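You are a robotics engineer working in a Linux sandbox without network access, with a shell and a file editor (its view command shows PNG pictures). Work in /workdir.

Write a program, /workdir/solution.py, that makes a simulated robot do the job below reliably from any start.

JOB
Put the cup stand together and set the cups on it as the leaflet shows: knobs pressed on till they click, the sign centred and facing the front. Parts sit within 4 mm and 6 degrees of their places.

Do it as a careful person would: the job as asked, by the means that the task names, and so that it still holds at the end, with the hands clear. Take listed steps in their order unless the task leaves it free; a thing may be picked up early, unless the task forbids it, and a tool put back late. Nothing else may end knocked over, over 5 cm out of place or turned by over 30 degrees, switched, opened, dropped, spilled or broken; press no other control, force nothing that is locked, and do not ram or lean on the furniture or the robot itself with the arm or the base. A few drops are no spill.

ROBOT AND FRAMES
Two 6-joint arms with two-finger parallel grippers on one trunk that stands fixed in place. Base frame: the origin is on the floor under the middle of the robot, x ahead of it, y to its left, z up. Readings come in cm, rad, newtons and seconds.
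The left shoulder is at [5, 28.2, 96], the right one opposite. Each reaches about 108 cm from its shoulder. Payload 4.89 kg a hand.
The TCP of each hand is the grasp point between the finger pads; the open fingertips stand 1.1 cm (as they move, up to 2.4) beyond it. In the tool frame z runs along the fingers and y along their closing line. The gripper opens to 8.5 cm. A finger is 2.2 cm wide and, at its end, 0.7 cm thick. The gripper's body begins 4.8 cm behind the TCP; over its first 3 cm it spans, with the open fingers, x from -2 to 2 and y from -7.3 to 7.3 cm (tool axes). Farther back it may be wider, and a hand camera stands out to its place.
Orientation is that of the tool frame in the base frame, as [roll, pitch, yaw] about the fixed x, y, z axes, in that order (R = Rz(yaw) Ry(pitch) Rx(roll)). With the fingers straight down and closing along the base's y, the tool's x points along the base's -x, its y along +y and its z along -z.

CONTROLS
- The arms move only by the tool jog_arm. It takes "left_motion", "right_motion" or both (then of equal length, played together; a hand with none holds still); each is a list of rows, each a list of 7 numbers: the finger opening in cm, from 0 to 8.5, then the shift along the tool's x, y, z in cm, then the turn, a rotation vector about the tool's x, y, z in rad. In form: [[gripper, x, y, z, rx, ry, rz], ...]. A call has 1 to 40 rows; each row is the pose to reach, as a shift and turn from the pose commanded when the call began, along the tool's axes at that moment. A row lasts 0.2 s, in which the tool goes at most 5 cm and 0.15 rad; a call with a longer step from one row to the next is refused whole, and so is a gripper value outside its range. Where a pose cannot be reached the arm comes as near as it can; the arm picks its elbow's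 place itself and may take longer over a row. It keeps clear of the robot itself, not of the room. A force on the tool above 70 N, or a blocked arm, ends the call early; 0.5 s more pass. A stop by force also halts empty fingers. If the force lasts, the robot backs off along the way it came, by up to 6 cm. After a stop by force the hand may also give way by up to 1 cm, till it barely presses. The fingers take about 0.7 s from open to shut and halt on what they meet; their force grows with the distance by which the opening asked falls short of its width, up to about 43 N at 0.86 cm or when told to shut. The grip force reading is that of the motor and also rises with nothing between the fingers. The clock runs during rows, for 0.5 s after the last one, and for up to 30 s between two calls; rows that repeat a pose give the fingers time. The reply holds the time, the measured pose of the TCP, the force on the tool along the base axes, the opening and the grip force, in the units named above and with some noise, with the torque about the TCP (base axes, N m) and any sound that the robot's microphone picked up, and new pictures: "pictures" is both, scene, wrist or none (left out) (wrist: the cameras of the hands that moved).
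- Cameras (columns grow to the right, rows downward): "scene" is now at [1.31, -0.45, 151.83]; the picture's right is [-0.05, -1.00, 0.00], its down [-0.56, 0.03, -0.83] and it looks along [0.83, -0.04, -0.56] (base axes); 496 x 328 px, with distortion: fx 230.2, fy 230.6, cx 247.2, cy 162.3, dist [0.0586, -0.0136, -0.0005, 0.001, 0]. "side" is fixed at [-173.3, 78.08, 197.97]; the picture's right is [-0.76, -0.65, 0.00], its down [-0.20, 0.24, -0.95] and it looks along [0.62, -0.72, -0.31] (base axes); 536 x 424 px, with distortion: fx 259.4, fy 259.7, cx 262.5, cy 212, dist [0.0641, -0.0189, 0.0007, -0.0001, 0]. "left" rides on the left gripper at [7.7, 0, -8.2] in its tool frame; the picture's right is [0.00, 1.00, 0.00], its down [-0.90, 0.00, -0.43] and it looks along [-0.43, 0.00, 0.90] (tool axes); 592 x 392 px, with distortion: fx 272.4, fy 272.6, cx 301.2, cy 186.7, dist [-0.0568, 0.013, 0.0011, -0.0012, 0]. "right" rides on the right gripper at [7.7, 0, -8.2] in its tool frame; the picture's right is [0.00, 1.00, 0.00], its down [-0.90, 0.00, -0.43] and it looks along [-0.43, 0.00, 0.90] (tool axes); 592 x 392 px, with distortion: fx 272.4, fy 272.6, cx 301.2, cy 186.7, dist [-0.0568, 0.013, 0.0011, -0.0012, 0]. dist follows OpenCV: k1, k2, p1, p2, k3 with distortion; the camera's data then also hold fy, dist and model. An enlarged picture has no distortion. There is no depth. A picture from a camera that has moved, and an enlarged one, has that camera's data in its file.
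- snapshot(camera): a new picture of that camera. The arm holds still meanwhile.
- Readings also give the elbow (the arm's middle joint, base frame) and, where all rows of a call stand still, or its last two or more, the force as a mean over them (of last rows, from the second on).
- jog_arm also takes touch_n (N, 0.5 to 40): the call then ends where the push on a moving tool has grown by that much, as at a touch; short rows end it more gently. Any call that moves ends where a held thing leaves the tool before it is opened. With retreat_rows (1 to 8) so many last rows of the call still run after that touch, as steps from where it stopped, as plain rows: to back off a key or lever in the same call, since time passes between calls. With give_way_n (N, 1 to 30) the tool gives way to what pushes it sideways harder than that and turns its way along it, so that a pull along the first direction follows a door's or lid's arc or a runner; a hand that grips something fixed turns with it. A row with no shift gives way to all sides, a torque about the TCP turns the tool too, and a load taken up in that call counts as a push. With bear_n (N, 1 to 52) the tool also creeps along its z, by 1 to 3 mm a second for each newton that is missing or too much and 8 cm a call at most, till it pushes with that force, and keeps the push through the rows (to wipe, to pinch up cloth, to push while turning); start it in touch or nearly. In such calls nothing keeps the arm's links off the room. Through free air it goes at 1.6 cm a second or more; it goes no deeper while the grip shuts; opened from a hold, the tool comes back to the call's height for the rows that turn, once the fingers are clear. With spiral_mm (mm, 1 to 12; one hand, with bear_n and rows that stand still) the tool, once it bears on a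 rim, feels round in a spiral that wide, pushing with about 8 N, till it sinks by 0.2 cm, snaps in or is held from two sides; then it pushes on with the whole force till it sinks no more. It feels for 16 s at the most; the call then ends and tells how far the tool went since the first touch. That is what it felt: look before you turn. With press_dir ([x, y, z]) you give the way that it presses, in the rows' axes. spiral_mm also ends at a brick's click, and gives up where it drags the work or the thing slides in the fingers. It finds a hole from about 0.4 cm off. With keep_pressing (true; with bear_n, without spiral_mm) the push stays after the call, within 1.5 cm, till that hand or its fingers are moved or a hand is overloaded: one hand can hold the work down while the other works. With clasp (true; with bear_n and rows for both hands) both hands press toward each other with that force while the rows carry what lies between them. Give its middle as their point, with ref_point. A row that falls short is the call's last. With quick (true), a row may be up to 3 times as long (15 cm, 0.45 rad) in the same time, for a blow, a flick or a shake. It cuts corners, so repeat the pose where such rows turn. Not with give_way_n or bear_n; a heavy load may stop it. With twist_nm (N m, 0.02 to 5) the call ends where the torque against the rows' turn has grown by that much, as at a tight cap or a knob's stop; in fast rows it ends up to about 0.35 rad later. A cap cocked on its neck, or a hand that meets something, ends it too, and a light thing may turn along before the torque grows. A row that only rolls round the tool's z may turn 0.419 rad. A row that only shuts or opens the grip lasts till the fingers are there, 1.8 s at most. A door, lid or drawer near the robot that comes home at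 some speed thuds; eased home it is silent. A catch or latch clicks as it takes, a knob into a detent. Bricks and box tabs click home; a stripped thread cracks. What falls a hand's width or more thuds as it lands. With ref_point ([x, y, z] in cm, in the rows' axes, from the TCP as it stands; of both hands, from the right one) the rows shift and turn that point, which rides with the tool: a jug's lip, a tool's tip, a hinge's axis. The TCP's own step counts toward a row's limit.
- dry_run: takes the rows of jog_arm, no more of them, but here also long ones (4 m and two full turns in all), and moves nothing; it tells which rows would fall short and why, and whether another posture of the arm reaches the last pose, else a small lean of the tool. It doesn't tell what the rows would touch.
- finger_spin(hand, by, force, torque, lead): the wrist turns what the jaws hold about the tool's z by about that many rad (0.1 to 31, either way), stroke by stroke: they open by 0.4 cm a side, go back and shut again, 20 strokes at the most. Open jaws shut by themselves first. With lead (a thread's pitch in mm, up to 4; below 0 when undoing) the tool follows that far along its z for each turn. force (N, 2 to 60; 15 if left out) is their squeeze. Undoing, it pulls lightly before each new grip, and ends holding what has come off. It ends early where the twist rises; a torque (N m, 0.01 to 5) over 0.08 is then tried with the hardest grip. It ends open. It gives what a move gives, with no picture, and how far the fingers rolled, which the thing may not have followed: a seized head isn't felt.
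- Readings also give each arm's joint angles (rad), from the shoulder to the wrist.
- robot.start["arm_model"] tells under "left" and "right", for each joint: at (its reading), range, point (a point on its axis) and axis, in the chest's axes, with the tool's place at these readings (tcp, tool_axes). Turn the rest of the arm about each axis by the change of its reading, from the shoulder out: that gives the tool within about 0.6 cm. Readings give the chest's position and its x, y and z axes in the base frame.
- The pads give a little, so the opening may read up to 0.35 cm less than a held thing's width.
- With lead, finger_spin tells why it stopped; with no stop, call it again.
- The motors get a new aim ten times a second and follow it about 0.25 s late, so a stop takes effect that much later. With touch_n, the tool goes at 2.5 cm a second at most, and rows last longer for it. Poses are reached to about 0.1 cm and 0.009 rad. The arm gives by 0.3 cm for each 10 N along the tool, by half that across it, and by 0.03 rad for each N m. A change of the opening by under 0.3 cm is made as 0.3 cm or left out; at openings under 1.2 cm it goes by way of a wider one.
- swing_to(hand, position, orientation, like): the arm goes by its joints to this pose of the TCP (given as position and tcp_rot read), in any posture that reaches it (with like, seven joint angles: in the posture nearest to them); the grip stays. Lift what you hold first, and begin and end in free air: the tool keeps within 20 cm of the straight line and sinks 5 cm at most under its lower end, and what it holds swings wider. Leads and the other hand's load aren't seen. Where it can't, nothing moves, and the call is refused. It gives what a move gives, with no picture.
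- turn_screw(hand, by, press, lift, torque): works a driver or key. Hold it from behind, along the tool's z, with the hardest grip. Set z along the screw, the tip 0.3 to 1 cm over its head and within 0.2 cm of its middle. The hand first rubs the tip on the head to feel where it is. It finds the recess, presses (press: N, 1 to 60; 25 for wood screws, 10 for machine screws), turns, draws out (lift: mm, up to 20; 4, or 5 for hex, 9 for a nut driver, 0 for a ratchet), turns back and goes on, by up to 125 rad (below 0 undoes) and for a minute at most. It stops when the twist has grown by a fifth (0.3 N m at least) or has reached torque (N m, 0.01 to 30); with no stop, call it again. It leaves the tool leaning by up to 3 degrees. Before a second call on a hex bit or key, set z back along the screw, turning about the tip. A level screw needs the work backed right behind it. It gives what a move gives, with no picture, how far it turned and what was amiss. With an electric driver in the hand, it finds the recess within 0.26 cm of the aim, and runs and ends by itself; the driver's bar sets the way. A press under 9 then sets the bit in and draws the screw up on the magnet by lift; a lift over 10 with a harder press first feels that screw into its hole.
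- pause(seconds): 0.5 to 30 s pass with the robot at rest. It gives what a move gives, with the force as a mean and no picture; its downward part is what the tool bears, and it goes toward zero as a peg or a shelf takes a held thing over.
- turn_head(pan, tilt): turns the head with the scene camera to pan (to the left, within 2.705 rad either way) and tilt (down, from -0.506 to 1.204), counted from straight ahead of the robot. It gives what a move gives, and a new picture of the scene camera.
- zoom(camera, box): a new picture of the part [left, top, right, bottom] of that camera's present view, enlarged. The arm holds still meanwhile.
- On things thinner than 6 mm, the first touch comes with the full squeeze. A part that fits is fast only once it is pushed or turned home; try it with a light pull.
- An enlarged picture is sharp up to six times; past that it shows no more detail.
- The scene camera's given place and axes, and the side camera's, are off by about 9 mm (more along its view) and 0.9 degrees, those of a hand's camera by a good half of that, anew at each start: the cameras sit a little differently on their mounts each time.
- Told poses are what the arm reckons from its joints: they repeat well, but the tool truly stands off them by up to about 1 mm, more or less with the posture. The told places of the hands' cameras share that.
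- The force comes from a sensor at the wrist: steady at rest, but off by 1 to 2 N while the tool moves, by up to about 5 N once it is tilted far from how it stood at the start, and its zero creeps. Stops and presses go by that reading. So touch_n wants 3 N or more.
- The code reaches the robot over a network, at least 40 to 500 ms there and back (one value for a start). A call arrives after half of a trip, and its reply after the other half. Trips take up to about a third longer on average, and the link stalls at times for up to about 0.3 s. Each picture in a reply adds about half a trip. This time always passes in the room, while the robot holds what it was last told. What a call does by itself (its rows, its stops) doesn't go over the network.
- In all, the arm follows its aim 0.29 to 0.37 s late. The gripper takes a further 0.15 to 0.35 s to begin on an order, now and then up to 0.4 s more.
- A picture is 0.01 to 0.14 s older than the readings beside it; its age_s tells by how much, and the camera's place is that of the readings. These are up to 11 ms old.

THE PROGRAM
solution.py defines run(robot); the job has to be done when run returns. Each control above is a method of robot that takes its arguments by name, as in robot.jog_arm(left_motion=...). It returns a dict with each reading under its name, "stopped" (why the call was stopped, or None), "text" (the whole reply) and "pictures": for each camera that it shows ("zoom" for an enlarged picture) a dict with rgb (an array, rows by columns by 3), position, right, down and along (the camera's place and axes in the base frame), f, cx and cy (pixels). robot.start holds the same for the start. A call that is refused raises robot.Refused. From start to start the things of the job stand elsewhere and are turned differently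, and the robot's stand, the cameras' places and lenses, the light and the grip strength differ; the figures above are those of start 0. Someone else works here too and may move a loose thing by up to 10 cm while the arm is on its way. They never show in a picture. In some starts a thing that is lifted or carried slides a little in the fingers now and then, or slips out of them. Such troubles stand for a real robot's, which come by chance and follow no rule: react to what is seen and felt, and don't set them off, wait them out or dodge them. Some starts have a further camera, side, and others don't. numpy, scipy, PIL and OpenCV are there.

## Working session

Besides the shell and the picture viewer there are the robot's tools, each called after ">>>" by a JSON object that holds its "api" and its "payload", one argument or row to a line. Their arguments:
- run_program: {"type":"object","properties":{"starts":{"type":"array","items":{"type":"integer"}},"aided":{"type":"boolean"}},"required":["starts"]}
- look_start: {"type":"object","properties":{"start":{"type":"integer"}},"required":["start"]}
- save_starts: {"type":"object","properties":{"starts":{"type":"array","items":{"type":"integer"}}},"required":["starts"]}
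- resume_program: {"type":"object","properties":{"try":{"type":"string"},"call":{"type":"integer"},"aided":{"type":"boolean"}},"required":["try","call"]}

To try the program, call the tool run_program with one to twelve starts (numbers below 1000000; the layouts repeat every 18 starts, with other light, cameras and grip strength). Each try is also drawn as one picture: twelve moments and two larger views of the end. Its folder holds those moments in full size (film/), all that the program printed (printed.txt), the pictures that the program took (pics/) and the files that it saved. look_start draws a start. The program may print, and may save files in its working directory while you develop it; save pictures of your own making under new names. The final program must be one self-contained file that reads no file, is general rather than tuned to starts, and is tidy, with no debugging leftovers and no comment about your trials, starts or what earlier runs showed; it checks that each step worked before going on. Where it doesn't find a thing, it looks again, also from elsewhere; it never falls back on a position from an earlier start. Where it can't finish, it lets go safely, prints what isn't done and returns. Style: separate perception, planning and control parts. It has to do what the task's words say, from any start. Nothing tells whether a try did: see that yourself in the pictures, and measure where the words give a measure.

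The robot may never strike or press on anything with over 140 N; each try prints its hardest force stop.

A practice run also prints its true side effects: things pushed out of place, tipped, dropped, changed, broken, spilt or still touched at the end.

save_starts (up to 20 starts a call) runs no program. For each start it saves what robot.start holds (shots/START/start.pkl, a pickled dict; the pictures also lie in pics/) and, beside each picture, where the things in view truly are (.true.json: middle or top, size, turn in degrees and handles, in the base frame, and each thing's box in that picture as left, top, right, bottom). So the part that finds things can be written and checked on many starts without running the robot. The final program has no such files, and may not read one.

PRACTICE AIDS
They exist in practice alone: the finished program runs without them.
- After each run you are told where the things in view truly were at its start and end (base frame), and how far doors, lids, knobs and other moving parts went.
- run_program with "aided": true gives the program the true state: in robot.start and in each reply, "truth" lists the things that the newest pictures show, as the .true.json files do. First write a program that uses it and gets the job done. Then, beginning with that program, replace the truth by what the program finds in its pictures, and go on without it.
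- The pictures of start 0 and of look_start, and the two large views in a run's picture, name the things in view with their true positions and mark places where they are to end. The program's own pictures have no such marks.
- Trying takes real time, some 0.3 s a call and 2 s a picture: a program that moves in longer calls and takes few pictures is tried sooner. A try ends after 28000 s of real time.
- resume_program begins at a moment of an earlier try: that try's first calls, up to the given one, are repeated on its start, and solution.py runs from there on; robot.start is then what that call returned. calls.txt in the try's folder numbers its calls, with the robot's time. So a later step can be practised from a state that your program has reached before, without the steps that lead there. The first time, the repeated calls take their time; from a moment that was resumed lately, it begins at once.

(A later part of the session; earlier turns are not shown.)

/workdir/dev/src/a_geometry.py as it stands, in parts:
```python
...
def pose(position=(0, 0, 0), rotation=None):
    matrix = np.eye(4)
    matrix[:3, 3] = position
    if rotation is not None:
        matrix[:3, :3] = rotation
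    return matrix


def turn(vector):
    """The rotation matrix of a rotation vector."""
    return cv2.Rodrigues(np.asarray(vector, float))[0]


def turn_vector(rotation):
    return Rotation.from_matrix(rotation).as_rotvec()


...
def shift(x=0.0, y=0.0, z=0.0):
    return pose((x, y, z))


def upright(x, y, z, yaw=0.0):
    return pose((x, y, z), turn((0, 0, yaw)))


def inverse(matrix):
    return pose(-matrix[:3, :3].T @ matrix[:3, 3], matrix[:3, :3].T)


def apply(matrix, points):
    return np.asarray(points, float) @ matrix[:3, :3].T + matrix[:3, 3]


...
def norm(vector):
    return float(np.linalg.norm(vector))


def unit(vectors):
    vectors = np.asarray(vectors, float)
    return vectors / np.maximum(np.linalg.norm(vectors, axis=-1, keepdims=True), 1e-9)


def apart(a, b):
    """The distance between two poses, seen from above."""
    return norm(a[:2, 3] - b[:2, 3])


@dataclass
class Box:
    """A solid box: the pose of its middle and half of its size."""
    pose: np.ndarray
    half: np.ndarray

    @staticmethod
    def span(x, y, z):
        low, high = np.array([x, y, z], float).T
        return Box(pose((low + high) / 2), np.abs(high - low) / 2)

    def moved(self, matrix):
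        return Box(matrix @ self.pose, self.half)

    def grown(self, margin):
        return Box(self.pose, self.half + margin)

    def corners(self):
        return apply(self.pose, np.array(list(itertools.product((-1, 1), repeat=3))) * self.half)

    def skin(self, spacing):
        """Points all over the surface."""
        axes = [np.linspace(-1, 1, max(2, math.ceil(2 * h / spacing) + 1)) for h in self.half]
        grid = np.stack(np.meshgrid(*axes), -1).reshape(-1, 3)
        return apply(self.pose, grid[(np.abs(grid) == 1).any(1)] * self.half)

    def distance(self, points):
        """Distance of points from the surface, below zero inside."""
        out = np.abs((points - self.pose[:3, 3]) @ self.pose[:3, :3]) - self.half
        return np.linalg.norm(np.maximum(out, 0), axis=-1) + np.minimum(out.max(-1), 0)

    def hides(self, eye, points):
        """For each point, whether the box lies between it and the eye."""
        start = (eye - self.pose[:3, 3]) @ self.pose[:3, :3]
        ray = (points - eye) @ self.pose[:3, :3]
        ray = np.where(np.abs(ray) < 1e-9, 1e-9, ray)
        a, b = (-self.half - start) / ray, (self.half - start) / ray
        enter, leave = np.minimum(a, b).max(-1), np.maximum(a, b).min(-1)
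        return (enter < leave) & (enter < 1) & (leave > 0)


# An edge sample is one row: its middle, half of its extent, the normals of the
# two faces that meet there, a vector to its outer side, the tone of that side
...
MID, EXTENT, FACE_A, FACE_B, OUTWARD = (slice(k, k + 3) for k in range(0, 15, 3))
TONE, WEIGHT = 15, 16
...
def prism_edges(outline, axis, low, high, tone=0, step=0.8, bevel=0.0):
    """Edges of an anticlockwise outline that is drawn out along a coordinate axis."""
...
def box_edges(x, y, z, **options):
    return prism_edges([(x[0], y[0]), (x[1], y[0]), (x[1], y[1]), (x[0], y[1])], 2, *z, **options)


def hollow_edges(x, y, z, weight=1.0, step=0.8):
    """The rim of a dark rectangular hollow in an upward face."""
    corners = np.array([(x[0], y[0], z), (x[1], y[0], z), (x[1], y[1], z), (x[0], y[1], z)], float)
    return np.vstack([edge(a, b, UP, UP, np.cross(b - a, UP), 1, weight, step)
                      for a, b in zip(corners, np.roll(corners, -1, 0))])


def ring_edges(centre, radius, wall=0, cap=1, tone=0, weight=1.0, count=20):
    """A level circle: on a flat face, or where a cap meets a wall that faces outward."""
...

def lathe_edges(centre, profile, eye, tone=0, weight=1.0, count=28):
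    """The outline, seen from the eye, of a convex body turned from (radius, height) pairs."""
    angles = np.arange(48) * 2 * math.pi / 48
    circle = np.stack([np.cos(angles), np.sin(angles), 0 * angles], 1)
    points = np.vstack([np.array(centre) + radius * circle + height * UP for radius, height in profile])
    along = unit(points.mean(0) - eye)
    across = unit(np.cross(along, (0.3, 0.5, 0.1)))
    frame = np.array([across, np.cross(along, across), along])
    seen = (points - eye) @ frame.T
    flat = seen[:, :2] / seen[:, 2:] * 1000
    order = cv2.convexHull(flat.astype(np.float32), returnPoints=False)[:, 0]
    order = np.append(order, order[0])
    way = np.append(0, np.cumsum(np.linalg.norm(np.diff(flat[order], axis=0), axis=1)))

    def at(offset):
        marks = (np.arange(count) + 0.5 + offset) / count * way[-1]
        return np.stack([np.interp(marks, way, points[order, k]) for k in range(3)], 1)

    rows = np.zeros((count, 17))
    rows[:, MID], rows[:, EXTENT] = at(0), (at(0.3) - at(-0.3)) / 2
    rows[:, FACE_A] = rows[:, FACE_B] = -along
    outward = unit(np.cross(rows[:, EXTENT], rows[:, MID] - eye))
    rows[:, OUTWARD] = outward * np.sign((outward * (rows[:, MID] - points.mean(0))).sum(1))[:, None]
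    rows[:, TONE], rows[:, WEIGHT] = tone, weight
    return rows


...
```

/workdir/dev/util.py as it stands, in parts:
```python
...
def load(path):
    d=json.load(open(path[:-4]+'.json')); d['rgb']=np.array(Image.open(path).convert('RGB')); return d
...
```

View /tmp/s.png

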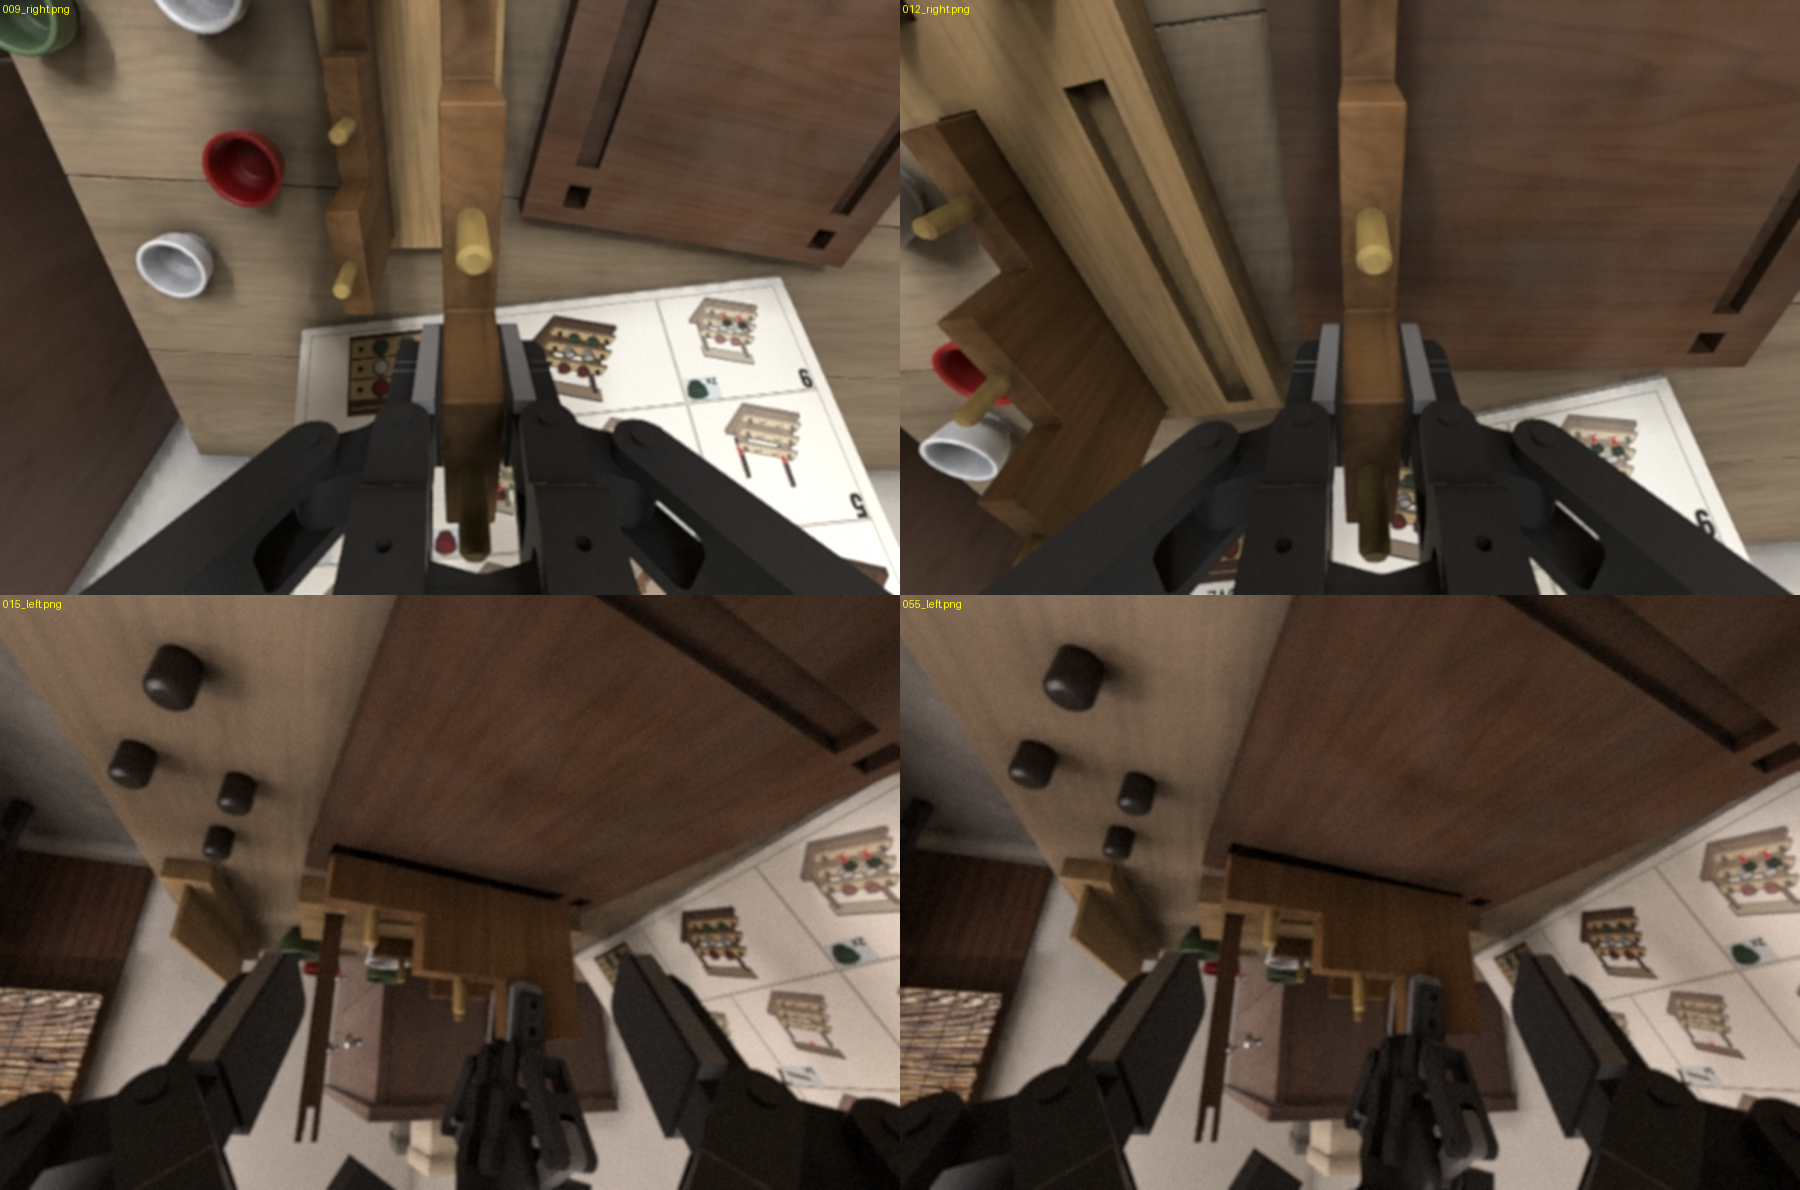

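```bash
cd /workdir && python3 - <<'E'
import pickle, json, numpy as np
np.set_printoptions(precision=2,suppress=True,linewidth=200)
ref=None
for s in range(18):
    d=pickle.load(open(f'shots/{s}/start.pkl','rb'))
    m=d['arm_model']
    if ref is None: ref=m; print(str(m['right'])[:1200])
    T=json.load(open(f'shots/{s}/pics/000_scene.true.json'))['things']
    f=lambda n:[(t['centre'][0],t['centre'][1],int(t['yaw'])) for t in T if n in t['name']]
    print(s,m==ref,f('base'),f('side')[:1],[p[2] for p in f('post')],f('cup sign'),d['left_position'],d['right_position'])
E
```

```text
{'at': [-0.22026, -0.00105, 0.0, 1.86296, 1.86139, 1.57097, -0.21974], 'range': [[-2.96706, 2.96706], [-1.65806, 1.95477], [0.0, 0.0], [0.03491, 2.86234], [-1.15192, 4.76475], [-2.96706, 2.96706], [-3.05433, 3.05433]], 'point': [[6.0, -42.0, 0.0], [9.02, -28.53, 0.0], [9.02, -28.53, 0.0], [6.11, -41.31, 42.5], [42.75, -49.51, 31.25], [45.53, -37.12, 31.25], [55.28, -39.31, 21.25]], 'axis': [[0.0, 0.0, 1.0], [0.2185, 0.9758, 0.0], [0.0, 0.0, 0.0], [0.2185, 0.9758, 0.0], [-0.2185, -0.9758, 0.0], [-0.9758, 0.2185, 0.0004], [-0.0004, -0.0001, -1.0]], 'slides': [False, False, False, False, False, False, False], 'tcp': [55.27, -39.31, 7.04], 'tool_axes': [[-1.0, 0.0006, 0.0004], [0.0006, 1.0, -0.0001], [-0.0004, -0.0001, -1.0]]}
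0 True [(84.8, -2.9, -96)] [(87.8, -22.4, -86)] [-86, -86] [(64.4, -35.0, -85)] [64.98, 24.26, 100.91] [55.26, -39.3, 103.01]
1 False [(88.8, -8.1, -87)] [(86.4, -27.7, -89)] [-89, -89] [(64.4, -40.2, -89)] [55.3, 8.76, 109.15] [66.51, -38.29, 101.91]
2 False [(87.3, -13.7, -92)] [(90.2, -32.1, -89)] [-89, -89] [(67.4, -44.5, -94)] [55.87, 4.26, 102.69] [58.26, -44.46, 102.24]
3 False [(90.0, 3.7, -89)] [(86.2, -17.0, -93)] [-93, -93] [(64.8, -30.0, -88)] [64.09, 23.51, 108.53] [62.87, -35.28, 104.36]
4 False [(87.7, -2.8, -82)] [(87.3, -22.4, -90)] [-90, -90] [(66.3, -33.6, -83)] [51.87, 21.19, 103.22] [69.68, -32.93, 100.96]
5 False [(94.4, -12.6, -91)] [(91.8, -32.1, -93)] [-93, -93] [(69.8, -44.7, -95)] [64.22, 7.61, 101.02] [56.35, -46.88, 103.98]
6 False [(87.4, -3.2, -98)] [(87.3, -22.4, -90)] [-90, -90] [(67.1, -33.9, -93)] [57.77, 23.41, 103.18] [50.13, -31.84, 102.27]
7 False [(88.0, -6.5, -91)] [(96.3, -27.2, -96)] [-96, -96] [(72.0, -36.0, -91)] [53.92, 15.39, 101.31] [58.03, -34.83, 103.82]
8 False [(86.9, -1.3, -88)] [(86.5, -20.8, -89)] [-89, -89] [(65.4, -33.1, -82)] [57.28, 18.49, 102.76] [59.83, -30.55, 103.5]
9 False [(87.9, -2.0, -5)] [(86.8, -23.0, -92)] [-92, -92] [(63.8, -33.6, -93)] [54.74, 12.09, 102.27] [66.45, -40.64, 103.61]
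10 False [(90.5, -7.8, -98)] [(92.3, -27.4, -90)] [-90, -90] [(69.4, -37.2, -85)] [55.12, 10.23, 99.96] [61.03, -30.82, 100.98]
11 False [(83.4, -1.6, -94)] [(85.8, -21.3, -89)] [-89, -89] [(65.0, -35.2, -95)] [56.8, 23.65, 105.25] [53.48, -33.9, 99.44]
12 False [(86.0, -12.7, -84)] [(87.3, -32.4, -90)] [-90, -90] [(66.3, -42.9, -97)] [54.76, 11.88, 107.92] [59.87, -51.98, 98.92]
13 False [(89.9, -0.3, -4)] [(92.3, -22.1, -89)] [-89, -89] [(70.9, -35.8, -93)] [63.25, 16.51, 102.18] [55.38, -28.23, 100.18]
14 False [(94.7, 2.1, -86)] [(93.8, -17.2, -93)] [-93, -93] [(70.6, -30.9, -88)] [50.39, 24.51, 107.13] [56.55, -21.71, 105.5]
15 False [(85.6, -8.8, -91)] [(91.6, -27.0, -88)] [-88, -88] [(65.6, -38.4, -91)] [55.17, 9.82, 99.91] [62.06, -37.01, 107.23]
16 False [(93.2, -7.9, -79)] [(92.3, -27.4, -90)] [-90, -90] [(70.8, -40.2, -99)] [55.25, 9.64, 108.94] [57.22, -31.36, 98.93]
17 False [(85.4, -2.3, -84)] [(86.4, -22.2, -90)] [-90, -90] [(65.2, -35.7, -92)] [66.94, 22.01, 101.57] [62.11, -27.58, 104.13]
```

```bash
cd /workdir && python3 - <<'E'
s=open('dev/src/a_geometry.py').read()
a=s.index('@dataclass\nclass Box:'); b=s.index('# An edge sample is one row')
solid='''@dataclass
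class Solid:
    """A union of boxes: the poses of their middles and their half sizes."""
    poses: np.ndarray
    halves: np.ndarray

    @staticmethod
    def of(*spans):
        """From the x, y and z ranges of each box."""
        spans = np.array(spans, float).reshape(-1, 3, 2)
        poses = np.tile(np.eye(4), (len(spans), 1, 1))
        poses[:, :3, 3] = spans.mean(2)
        return Solid(poses, np.abs(spans[..., 1] - spans[..., 0]) / 2)

    @staticmethod
    def round(radius, low, high):
        """An eight-sided stand-in for an upright cylinder."""
        bar = Solid.of(((-radius, radius), (-0.414 * radius, 0.414 * radius), (low, high)))
        return Solid.union(bar.moved(upright(0, 0, 0, k * math.pi / 4)) for k in range(4))

    @staticmethod
    def union(solids):
        solids = [Solid.of(), *solids]
        return Solid(np.concatenate([s.poses for s in solids]), np.concatenate([s.halves for s in solids]))

    def __add__(self, other):
        return Solid.union((self, other))

    def moved(self, matrix):
        return Solid(matrix @ self.poses, self.halves)

    def grown(self, margin):
        return Solid(self.poses, self.halves + margin)

    def corners(self):
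        signs = np.array(list(itertools.product((-1, 1), repeat=3)))
        arms = np.einsum("nij,nkj->nki", self.poses[:, :3, :3], signs * self.halves[:, None])
        return (arms + self.poses[:, None, :3, 3]).reshape(-1, 3)

    def hides(self, eye, points):
        """For each point, whether a box lies between it and the eye."""
        start = np.einsum("ni,nij->nj", eye - self.poses[:, :3, 3], self.poses[:, :3, :3])[:, None]
        ray = (points - eye) @ self.poses[:, :3, :3]
        ray = np.where(np.abs(ray) < 1e-9, 1e-9, ray)
        a, b = (-self.halves[:, None] - start) / ray, (self.halves[:, None] - start) / ray
        enter, leave = np.minimum(a, b).max(-1), np.maximum(a, b).min(-1)
        return ((enter < leave) & (enter < 1) & (leave > 0)).any(0)

    def gap(self, other, enough=5.0):
        """The clearance from another solid, below zero where they overlap."""
        def extent(solid):
            return np.einsum("nij,nj->ni", np.abs(solid.poses[:, :3, :3]), solid.halves)

        offset = other.poses[None, :, :3, 3] - self.poses[:, None, :3, 3]
        i, j = np.nonzero((np.abs(offset) - extent(self)[:, None] - extent(other)[None]).max(-1) < enough)
        if not len(i):
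            return enough
        a, b = self.poses[i, :3, :3], other.poses[j, :3, :3]
        a_rows, b_rows = a.transpose(0, 2, 1), b.transpose(0, 2, 1)
        axes = unit(np.hstack([a_rows, b_rows, np.cross(a_rows[:, :, None], b_rows[:, None]).reshape(-1, 9, 3)]))
        split = (np.abs(axes @ offset[i, j, :, None]) - np.abs(axes @ a) @ self.halves[i, :, None]
                 - np.abs(axes @ b) @ other.halves[j, :, None])[..., 0]
        split[np.linalg.norm(axes, axis=2) < 0.5] = -np.inf
        return min(enough, float(split.max(1).min()))


'''
s=s[:a]+solid+s[b:]
a=s.index('@dataclass\nclass Shape:')
s=s[:a]+'''def moved_edges(rows, matrix):
    rows = rows.copy()
    rows[:, :TONE] = (rows[:, :TONE].reshape(-1, 3) @ matrix[:3, :3].T).reshape(-1, TONE)
    rows[:, MID] += matrix[:3, 3]
    return rows


@dataclass(eq=False)
class Shape:
    """A part's form in its own frame, whose origin is the middle of its underside."""
    name: str
    solid: Solid
    edges: np.ndarray = field(default_factory=lambda: np.zeros((0, 17)))
    lathes: list = field(default_factory=list)
    screen: Solid = None
    symmetry: int = 1

    def __post_init__(self):
        self.screen = self.screen or self.solid.grown(-0.06)
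        self.corners = self.solid.corners()

    def outline(self, place, eye):
        """The edge samples that show from the eye while the part is at that place."""
        eye = apply(inverse(place), eye)
        rows = np.vstack([self.edges] + [lathe_edges(c, profile, eye, *rest) for c, profile, *rest in self.lathes])
        sight = unit(eye - rows[:, MID])
        a, b = (rows[:, FACE_A] * sight).sum(1), (rows[:, FACE_B] * sight).sum(1)
        crease = (a > 0) & (b > 0) & ((rows[:, FACE_A] * rows[:, FACE_B]).sum(1) < 0.9)
        keep = (np.maximum(a, b) > 0) & ~(crease & (np.minimum(a, b) < 0.25))
        rows[crease, TONE] = 0
        rows[crease, WEIGHT] *= 0.3
        return moved_edges(rows[keep & ~self.screen.hides(eye, rows[:, MID])], place)


@dataclass(eq=False)
class Thing:
    shape: Shape
    pose: np.ndarray
    colour: str = ""

    @property
    def name(self):
        return f"{self.colour} {self.shape.name}".strip()

    def solid(self):
        return self.shape.solid.moved(self.pose)

    def corners(self):
        return apply(self.pose, self.shape.corners)
'''
s=s.replace("weight=1.0, count=28):\n    \"\"\"The outline","weight=1.0, count=24):\n    \"\"\"The outline")
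open('dev/src/a_geometry.py','w').write(s)
E
cat > dev/src/b_parts.py <<'E'


# ---- The kit.  In every part's frame, y points to the back of the stand. ----

STEPS = ((-6.0, 3.0), (0.0, 6.5), (6.0, 10.0))
PEG_RADIUS, PEG_HEIGHT = 0.4, 2.2
SLOT_DEPTH = 2.5


def make_base():
    size = ((-13.5, 13.5), (-11.75, 11.75), (0, 2))
    edges = [box_edges(*size, bevel=0.01)]
    for x in (-10, 10):
        edges.append(hollow_edges((x - 0.82, x + 0.82), (-10.52, 7.52), 2))
        edges.append(hollow_edges((x - 0.82, x + 0.82), (8.88, 10.52), 2, step=0.5))
    return Shape("base", Solid.of(size), np.vstack(edges))


def make_side():
    outline = [(-9, 0), (9, 0)] + [(y + end, top) for y, top in STEPS[::-1] for end in (3, -3)]
    edges = prism_edges(outline, 0, -0.8, 0.8, bevel=0.02)
    body = Solid.of(*[((-0.8, 0.8), (y - 3, 9), (0, top)) for y, top in STEPS])
    pegs = Solid.of(*[((-0.4, 0.4), (y - 0.4, y + 0.4), (top, top + PEG_HEIGHT)) for y, top in STEPS])
    profile = [(PEG_RADIUS, 0), (PEG_RADIUS, PEG_HEIGHT - 0.1), (PEG_RADIUS - 0.1, PEG_HEIGHT)]
    lathes = [((0, y, top), profile, -1, 1.0, 14) for y, top in STEPS]
    return Shape("side", body + pegs, edges[edges[:, 2] > 1.1], lathes, body.grown(-0.06) + pegs.grown(-0.14))


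def make_shelf():
    size = ((-13, 13), (-2.8, 2.8), (0, 1.2))
    edges = [box_edges(*size, tone=-1, bevel=0.02)]
    for sign in (-1, 1):
        edges.append(ring_edges((10 * sign, 0, 1.2), 0.43, tone=1, count=10))
        edges.append(ring_edges((4 * sign, 0, 1.2), 1.625, weight=0.6))
    return Shape("shelf", Solid.of(size), np.vstack(edges), symmetry=2)


def make_knob():
    profile = [(0.89, 0), (0.89, 1.6), (0.86, 1.75), (0.77, 1.88), (0.65, 1.97), (0.5, 2.0)]
    return Shape("knob", Solid.round(0.9, 0, 2), lathes=[((0, 0, 0), profile, 1)],
                 screen=Solid.round(0.7, 0.05, 1.8), symmetry=24)


def make_post():
    outline = [(-0.8, 0), (0.8, 0), (0.8, 19), (0.28, 19), (0.28, 19 - SLOT_DEPTH),
               (-0.28, 19 - SLOT_DEPTH), (-0.28, 19), (-0.8, 19)]
    across = (-0.8, 0.8)
    solid = Solid.of((across, across, (0, 19 - SLOT_DEPTH)), (across, (-0.8, -0.28), (0, 19)),
                     (across, (0.28, 0.8), (0, 19)))
    return Shape("post", solid, prism_edges(outline, 0, *across, bevel=0.03, step=0.7), symmetry=2)


def make_sign():
    size = ((-12.5, 12.5), (-0.25, 0.25), (0, 5.5))
    return Shape("sign", Solid.of(size), box_edges(*size, bevel=0.01))


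def make_cup():
    profile = [(1.44, 0), (2.07, 1.1), (2.5, 2.95), (2.48, 3.1), (2.35, 3.2)]
    return Shape("cup", Solid.round(2.5, 0, 3.2), ring_edges((0, 0, 3.08), 2.15, weight=0.5),
                 [((0, 0, 0), profile, 0, 1.0, 36)], Solid.round(1.75, 1.0, 2.6), symmetry=24)


def make_block(name, size):
    return Shape(name, Solid.of(size), box_edges(*size))


BASE, SIDE, SHELF, KNOB, POST, SIGN, CUP = (
    make_base(), make_side(), make_shelf(), make_knob(), make_post(), make_sign(), make_cup())
RACK = make_block("rack", ((-5.2, 5.2), (-16, 10), (0, 2.5)))
HOLDER = make_block("sign holder", ((-13.5, 13.5), (-1.8, 1.8), (0, 1.8)))

# What comes packed in the rack and in the holder, and where.
PACKED = {
    RACK: [(SIDE, shift(x, 0, 1.5)) for x in (-2.8, 2.8)] + [(POST, shift(x, -13, 0.5)) for x in (-2.8, 2.8)],
    HOLDER: [(SIGN, shift(0, 0, 0.6))],
}


@dataclass(eq=False)
class Seat:
    """Where the leaflet puts a part, in the frame of the base, and how deep it goes in."""
    shape: Shape
    pose: np.ndarray
    depth: float
    colour: str = ""
    part: Thing = None

    @property
    def name(self):
        return f"{self.colour} {self.shape.name}".strip()


def leaflet():
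    """The steps of the leaflet, each a list of seats."""
    shelves = [shift(0, y - 1.5, 1.2 + top) for y, top in STEPS]
    steps = [
        [Seat(SIDE, shift(x, -1.5, 1.2), 0.8) for x in (-10, 10)],
        [Seat(SHELF, shelf, PEG_HEIGHT) for shelf in shelves],
        [Seat(KNOB, shelf @ shift(x, 0, 1.2), 1.0) for shelf in shelves[::-1] for x in (-10, 10)],
        [Seat(POST, shift(x, 9.7, 0.5), 1.5) for x in (-10, 10)],
        [Seat(SIGN, shift(0, 9.7, 19.5 - SLOT_DEPTH), SLOT_DEPTH)],
    ]
    for colour, shelf in zip(("red", "white", "green"), shelves[::-1]):
        steps.append([Seat(CUP, shelf @ shift(x, 0, 0.9), 0.3, colour) for x in (-4, 4)])
    return steps


# ---- The robot ----

SHOULDERS = {"left": np.array([6.0, 42.0, 96.0]), "right": np.array([6.0, -42.0, 96.0])}
UPPER_ARM, FOREARM, WRIST_OFFSET, WRIST_LINK, HAND_LENGTH = 42.5, 39.2, 13.4, 10.0, 24.2
ROLL_LIMIT = 2.95
WIDE = 8.5
FINGERS_DOWN = np.diag([-1.0, 1.0, -1.0])
CAMERA = pose((7.68, 0, -8.13), np.array([[0, -0.9032, -0.4293], [1, 0, 0], [0, -0.4293, 0.9032]]))


def fingertip(opening):
    """How far the fingers reach beyond the TCP."""
    return math.sqrt(5.7 ** 2 - (opening / 2 - 0.63) ** 2) - 3.3


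def fingers(opening):
    half, tip = opening / 2, fingertip(opening)
    knuckle = max(half + 3.3, 5.2)
    spans = [((-2, 2), (-3.8, 3.8), (-8, -4.8))]
    for sign in (-1, 1):
        spans += [((-1.1, 1.1), (sign * half, sign * (half + 0.75)), (tip - 0.7, tip)),
                  ((-1.1, 1.1), (sign * half, sign * (half + 1.3)), (tip - 4, tip - 0.7)),
                  ((-1.4, 1.4), (sign * half, sign * (1.1 * half + 2.9)), (tip - 5.8, tip - 3.9)),
                  ((-2, 2), (sign * min(half, 3), sign * knuckle), (tip - 8, tip - 5.8)),
                  ((-2, 2), (sign * min(half, 3), sign * 7), (-8.5, tip - 8))]
    return Solid.of(*spans)


HAND_BODY = Solid.of(((-3.8, 3.8), (-3.8, 3.8), (-24, -8)), ((-5.6, -3.3), (-2, 2), (-12.5, -8.2)),
                     ((6.5, 10.1), (-1.9, 1.9), (-11.4, -7.6)), ((3.7, 7), (-0.6, 0.6), (-13, -10)))


def gripper(opening):
    return fingers(opening) + HAND_BODY


def hand_pose(position, yaw=0.0, tilt=0.0):
    """Fingers down, then swung by the tilt away from the camera's side, then turned by the yaw."""
    return pose(position, turn((0, 0, yaw)) @ FINGERS_DOWN @ turn((0, -tilt, 0)))
E
```

```text
(no output)
```

```bash
cd /workdir && cat > dev/src/e_arm.py <<'E'


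# =============================================================================
# PLANNING
# =============================================================================

SLACK = 1.2
CLOSE, ROOMY = 0.7, 3.0


class Arm:
    """What an arm can reach and where its links then are."""

    def __init__(self, side):
        self.shoulder = SHOULDERS[side]
        self.outward = 1 if side == "left" else -1

    def chain(self, position, along):
        """The wrist, the way of its link, the normal of the arm's plane and the forearm's end."""
        wrist = position - HAND_LENGTH * along
        x, y, _ = np.moveaxis(wrist - self.shoulder, -1, 0)
        heading = np.arctan2(y, x) + self.outward * np.arcsin(WRIST_OFFSET / np.maximum(np.hypot(x, y), WRIST_OFFSET))
        normal = np.stack([-np.sin(heading), np.cos(heading), 0 * heading], -1)
        link = unit(np.cross(along, normal))
        return wrist, link, normal, wrist - WRIST_LINK * link + self.outward * WRIST_OFFSET * normal

    def roll(self, poses):
        link = self.chain(poses[..., :3, 3], poses[..., :3, 2])[1]
        return np.arctan2(-(link * poses[..., :3, 1]).sum(-1), -(link * poses[..., :3, 0]).sum(-1))

    def stretch(self, position, along):
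        return np.linalg.norm(self.chain(position, along)[3] - self.shoulder, axis=-1)

    def slack(self, poses):
        """How much farther the arm could stretch; far below zero where the wrist cannot roll so."""
        slack = UPPER_ARM + FOREARM - self.stretch(poses[..., :3, 3], poses[..., :3, 2])
        return np.where(np.abs(self.roll(poses)) > ROLL_LIMIT, -99.0, slack)

    def drawn_in(self, place, slack=SLACK):
        """The pose, brought toward the shoulder as far as is needed to reach it."""
        place = place.copy()
        for _ in range(4):
            over = self.stretch(place[:3, 3], place[:3, 2]) + slack - UPPER_ARM - FOREARM
            place[:2, 3] += max(over, 0) * 1.05 * unit(self.shoulder[:2] - place[:2, 3])
        return place

    def links(self, place):
        """The wrist and the forearm as boxes."""
        wrist, link, normal, end = self.chain(place[:3, 3], place[:3, 2])
        way, span = unit(end - self.shoulder), min(norm(end - self.shoulder), UPPER_ARM + FOREARM)
        ahead = (UPPER_ARM ** 2 - FOREARM ** 2 + span ** 2) / (2 * span)
        elbow = self.shoulder + ahead * way + math.sqrt(max(UPPER_ARM ** 2 - ahead ** 2, 0)) * np.cross(way, normal)
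        bend = wrist - WRIST_LINK * link

        def bar(a, b, across, radius):
            along = unit(b - a)
            frame = np.array([along, across, np.cross(along, across)]).T
            return Solid(pose((a + b) / 2, frame)[None], np.array([[norm(b - a) / 2 + radius + 1, radius, radius]]))

        return bar(bend, wrist, place[:3, 2], 4.0) + bar(end, bend, link, 4.0) + bar(elbow, end, normal, 4.0)

    def glide(self, start, goal, step=1.0):
        """Poses in small steps from one to the other, with the wrist rolling the way that is open."""
        ends = np.array([start, goal])
        rolls = self.roll(ends)
        swing = norm(start[:3, 2] - goal[:3, 2]) + abs(rolls[1] - rolls[0]) + apart(start, goal) / 50
        count = max(1, math.ceil(max(norm(goal[:3, 3] - start[:3, 3]), swing / 0.034) / step))
        share = np.arange(1, count + 1)[:, None] / count
        position = start[:3, 3] + share * (goal[:3, 3] - start[:3, 3])
        along = unit(start[:3, 2] + share * (goal[:3, 2] - start[:3, 2]))
        link = self.chain(position, along)[1]
        roll = rolls[0] + share * (rolls[1] - rolls[0])
        x = -np.cos(roll) * link + np.sin(roll) * np.cross(along, link)
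        poses = np.tile(np.eye(4), (count, 1, 1))
        poses[:, :3] = np.stack([x, np.cross(along, x), along, position], -1)
        return poses

    def clearance(self, place, body, obstacles):
        return (body.moved(place) + self.links(place)).gap(obstacles)

    def route(self, start, goal, body, obstacles):
        """A free way for the hand and its load, as poses that lie closer where it is tight; or None."""
        least = min(CLOSE, *(self.clearance(end, body, obstacles) - 0.15 for end in (start, goal)))
        level = max(start[2, 3], goal[2, 3])
        options = [[]]
        for back, rise in itertools.product((0, 8, 18), (0, 3, 6, 10, 14, 19, 25)):
            over = [self.drawn_in(shift(z=level + rise - end[2, 3]) @ end) for end in (start, goal)]
            options.append(over)
            if back:
                options[-1] = [over[0]] + [shift(-back) @ end for end in over] + [over[1]]
        best, best_cost = None, math.inf
        for stops in sorted(([start, *via, goal] for via in options), key=path_length):
            if path_length(stops) >= best_cost:
                break
            rows, cost = self.walk(stops, body, obstacles, least, best_cost)
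            if cost < best_cost:
                best, best_cost = rows, cost
        return best

    def walk(self, stops, body, obstacles, least, budget):
        """Paces out a path through the stops; its cost grows with its length and its tightness."""
        rows, cost = [], path_length(stops)
        gap = self.clearance(stops[0], body, obstacles)
        for start, goal in zip(stops, stops[1:]):
            poses, k = self.glide(start, goal), -1
            if self.slack(poses).min() < min(SLACK, *self.slack(np.array([stops[0], stops[-1]]))) - 0.4:
                return None, math.inf
            while k < len(poses) - 1:
                stride = int(np.clip(gap, 1, 4))
                k = min(k + stride, len(poses) - 1)
                gap = self.clearance(poses[k], body, obstacles)
                cost += 2 * stride * max(0.0, ROOMY - gap) ** 2
                if gap < least or cost >= budget:
                    return None, math.inf
                rows.append(poses[k])
        return rows, cost


def path_length(stops):
    return sum(norm(b[:3, 3] - a[:3, 3]) for a, b in zip(stops, stops[1:]))
E
cat > dev/src/g_control.py <<'E'


# =============================================================================
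# CONTROL
# =============================================================================


class Hand:
    """One arm with its gripper and its camera."""

    def __init__(self, robot, side):
        self.robot, self.side, self.arm = robot, side, Arm(side)
        self.grip = WIDE
        self.mount = np.eye(4)
        self.load = self.hold = None
        self.read(robot.start)

    def read(self, reply):
        rotation = Rotation.from_euler("xyz", reply[f"{self.side}_tcp_rot"]).as_matrix()
        self.pose = pose(reply[f"{self.side}_position"], rotation)
        self.opening = reply[f"{self.side}_opening"]
        self.reply = reply
        if self.load:
            self.load.pose = self.pose @ self.hold

    def body(self):
        """The gripper and what it holds, in the tool's frame."""
        return gripper(self.opening) + (self.load.shape.solid.moved(self.hold) if self.load else Solid.of())

    def jog(self, rows, **options):
        rows = [[float(self.grip), *map(float, row)] for row in rows]
        self.read(self.robot.jog_arm(**{f"{self.side}_motion": rows}, pictures="none", **options))
        return not self.reply["stopped"]

    def follow(self, poses, **options):
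        """Goes through the poses, one to a row.  False if something stopped it."""
        poses = list(poses)
        while poses:
            rows = []
            while poses and len(rows) < 40 and (not rows or norm(rows[-1][3:]) < 2.4):
                step = inverse(self.pose) @ poses.pop(0)
                rows.append(np.append(step[:3, 3], turn_vector(step[:3, :3])))
            if not self.jog(rows, **options):
                return False
        return True

    def move(self, goal, step=2.0, **options):
        """Goes straight to the pose, so far in each row."""
        return self.follow(self.arm.glide(self.pose, goal, step), **options)

    def picture(self, points=None):
        """A new picture from this hand's camera, enlarged around the points if there are any."""
        box = None if points is None else zoom_box(self.robot.start["pictures"][self.side], self.pose @ CAMERA, points)
        if box:
            data = self.robot.zoom(camera=self.side, box=box)["pictures"]["zoom"]
        else:
            data = self.robot.snapshot(camera=self.side)["pictures"][self.side]
        return Picture(data, self, fingers(self.opening).grown(0.3).moved(self.pose))
E
cat > dev/src/c_picture.py <<'E'


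# =============================================================================
# PERCEPTION
# =============================================================================


class Picture:
    """A picture, with the hand whose camera took it and the fingers that hide a part of it."""

    def __init__(self, data, hand, screen):
        self.data, self.hand, self.screen = data, hand, screen
        self.rgb = np.asarray(data["rgb"], np.float32)
        self.size = np.array(self.rgb.shape[1::-1])
        u, _, v = np.linalg.svd(np.array([data["right"], data["down"], data["along"]]).T)
        self.told = pose(data["position"], u @ v)
        self.smooth = cv2.GaussianBlur(self.rgb, (0, 0), 0.7) * (100 / max(self.rgb.mean(), 40))

    @property
    def pose(self):
        return self.told @ self.hand.mount

    def pixels(self, points, camera=None):
        return project(self.data, self.pose if camera is None else camera, points)

    def shows(self, points, border=1):
        pixels = self.pixels(points)
        inside = (pixels > border).all(1) & (pixels < self.size - 1 - border).all(1)
        return inside & ~self.screen.hides(self.pose[:3, 3], points)


def project(lens, camera, points):
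    local = (points - camera[:3, 3]) @ camera[:3, :3]
    x, y = np.clip(local[:, :2] / np.maximum(local[:, 2:], 0.01), -2, 2).T
    if "dist" in lens:
        k1, k2, p1, p2, _ = lens["dist"]
        r2 = x * x + y * y
        gain = 1 + k1 * r2 + k2 * r2 * r2
        x, y = x * gain + 2 * p1 * x * y + p2 * (r2 + 2 * x * x), y * gain + p1 * (r2 + 2 * y * y) + 2 * p2 * x * y
    return np.stack([lens["f"] * x + lens["cx"], lens.get("fy", lens["f"]) * y + lens["cy"]], 1)


def zoom_box(lens, camera, points, margin=14):
    """The part of the view that holds the points, or None if that is about all of it."""
    size = np.array(lens["rgb"].shape[1::-1])
    pixels = np.clip(project(lens, camera, points), 0, size)
    low, high = pixels.min(0) - margin, pixels.max(0) + margin
    share = max(*(high - low) / size, 0.2)
    if share > 0.85:
        return None
    corner = np.clip((low + high - share * size) / 2, 0, size - share * size)
    return [int(v) for v in (*corner, *(corner + share * size))]
E
cat > dev/collect.py <<'E'


import pickle
def run(robot):
    hands = {s: Hand(robot, s) for s in ("left", "right")}
    LOG = []
    def keep(h, tag, pts=None):
        p = h.picture(pts); LOG.append(dict(data=p.data, side=h.side, pose=h.pose.copy(), opening=h.opening, tag=tag))
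    def go(h, T):
        assert h.move(T, 4.0), h.reply["stopped"]
    T = [t for t in robot.start["truth"] if "stand base" in t["name"]][0]
    base = upright(T["centre"][0], T["centre"][1], 73, math.radians(T["yaw"]))
    for h in hands.values():
        o = h.arm.outward
        go(h, shift(z=112 - h.pose[2, 3]) @ h.pose)
        go(h, hand_pose((58, 42 * o - 5, 114), 0, .25)); keep(h, "survey")
    for h in hands.values():
        o = h.arm.outward
        go(h, hand_pose((62, 14 * o - 5, 114), 0, .2)); keep(h, "survey")
        for yaw, dist, tilt in ((0, 36, .15), (-1.3 * o, 38, .1), (1.2 * o, 40, .1), (-.6 * o, 42, .6)):
            c = base[:3, 3]
            for lean in np.arange(0, .9, .1):
                way = unit(np.append(c[:2] - h.arm.shoulder[:2], 0))
                R = turn(np.cross(way, UP) * lean) @ hand_pose((0, 0, 0), yaw, tilt)[:3, :3]
                sight = R @ CAMERA[:3, :3] @ unit((0, -.2, 1))
                P = pose(c - dist * sight - R @ CAMERA[:3, 3], R)
                if gripper(WIDE).moved(P).corners()[:, 2].min() < 97:
                    P = pose(P[:3, 3] + sight / sight[2] * (97 - gripper(WIDE).moved(P).corners()[:, 2].min()), R)
                if h.arm.slack(P) > 2: break
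            go(h, P); keep(h, "base", apply(base, BASE.corners))
        go(h, hand_pose((52, 42 * o - 5, 114), 0, .25))
    pickle.dump(dict(log=LOG, truth=robot.start["truth"]), open("log.pkl", "wb"))
E
cat dev/src/[abceg]_*.py dev/collect.py > solution.py && python3 - <<'E'
import sys; sys.path.insert(0,'/workdir')
from solution import *
np.set_printoptions(precision=2,suppress=True)
a=Arm('right'); P=hand_pose((55.26,-39.3,103.01))
print(a.chain(P[:3,3],P[:3,2]),a.roll(P),a.links(P).poses[:,:3,3])
Q=hand_pose((80,-10,90),2.5,.4); g=a.glide(P,Q,4); print(len(g),np.abs(g[-1]-Q).max())
print(max(norm(turn_vector(x[:3,:3].T@y[:3,:3])) for x,y in zip(g,g[1:])))
import time; t=time.time()
for k in range(100): a.clearance(Q,gripper(3),Solid.union([SIDE.solid.moved(upright(80,-10+i,75)) for i in range(6)]))
print(time.time()-t)
E
```

```text
(array([ 55.26, -39.3 , 127.21]), array([ 0.98, -0.22,  0.  ]), array([ 0.22,  0.98, -0.  ]), array([ 42.57, -50.19, 127.21])) 0.22031771738304254 [[ 50.38 -38.21 127.21]
 [ 44.04 -43.65 127.21]
 [ 24.26 -46.09 132.85]]
25 1.1102230246251565e-16
0.11106760877569992
0.07464456558227539
```

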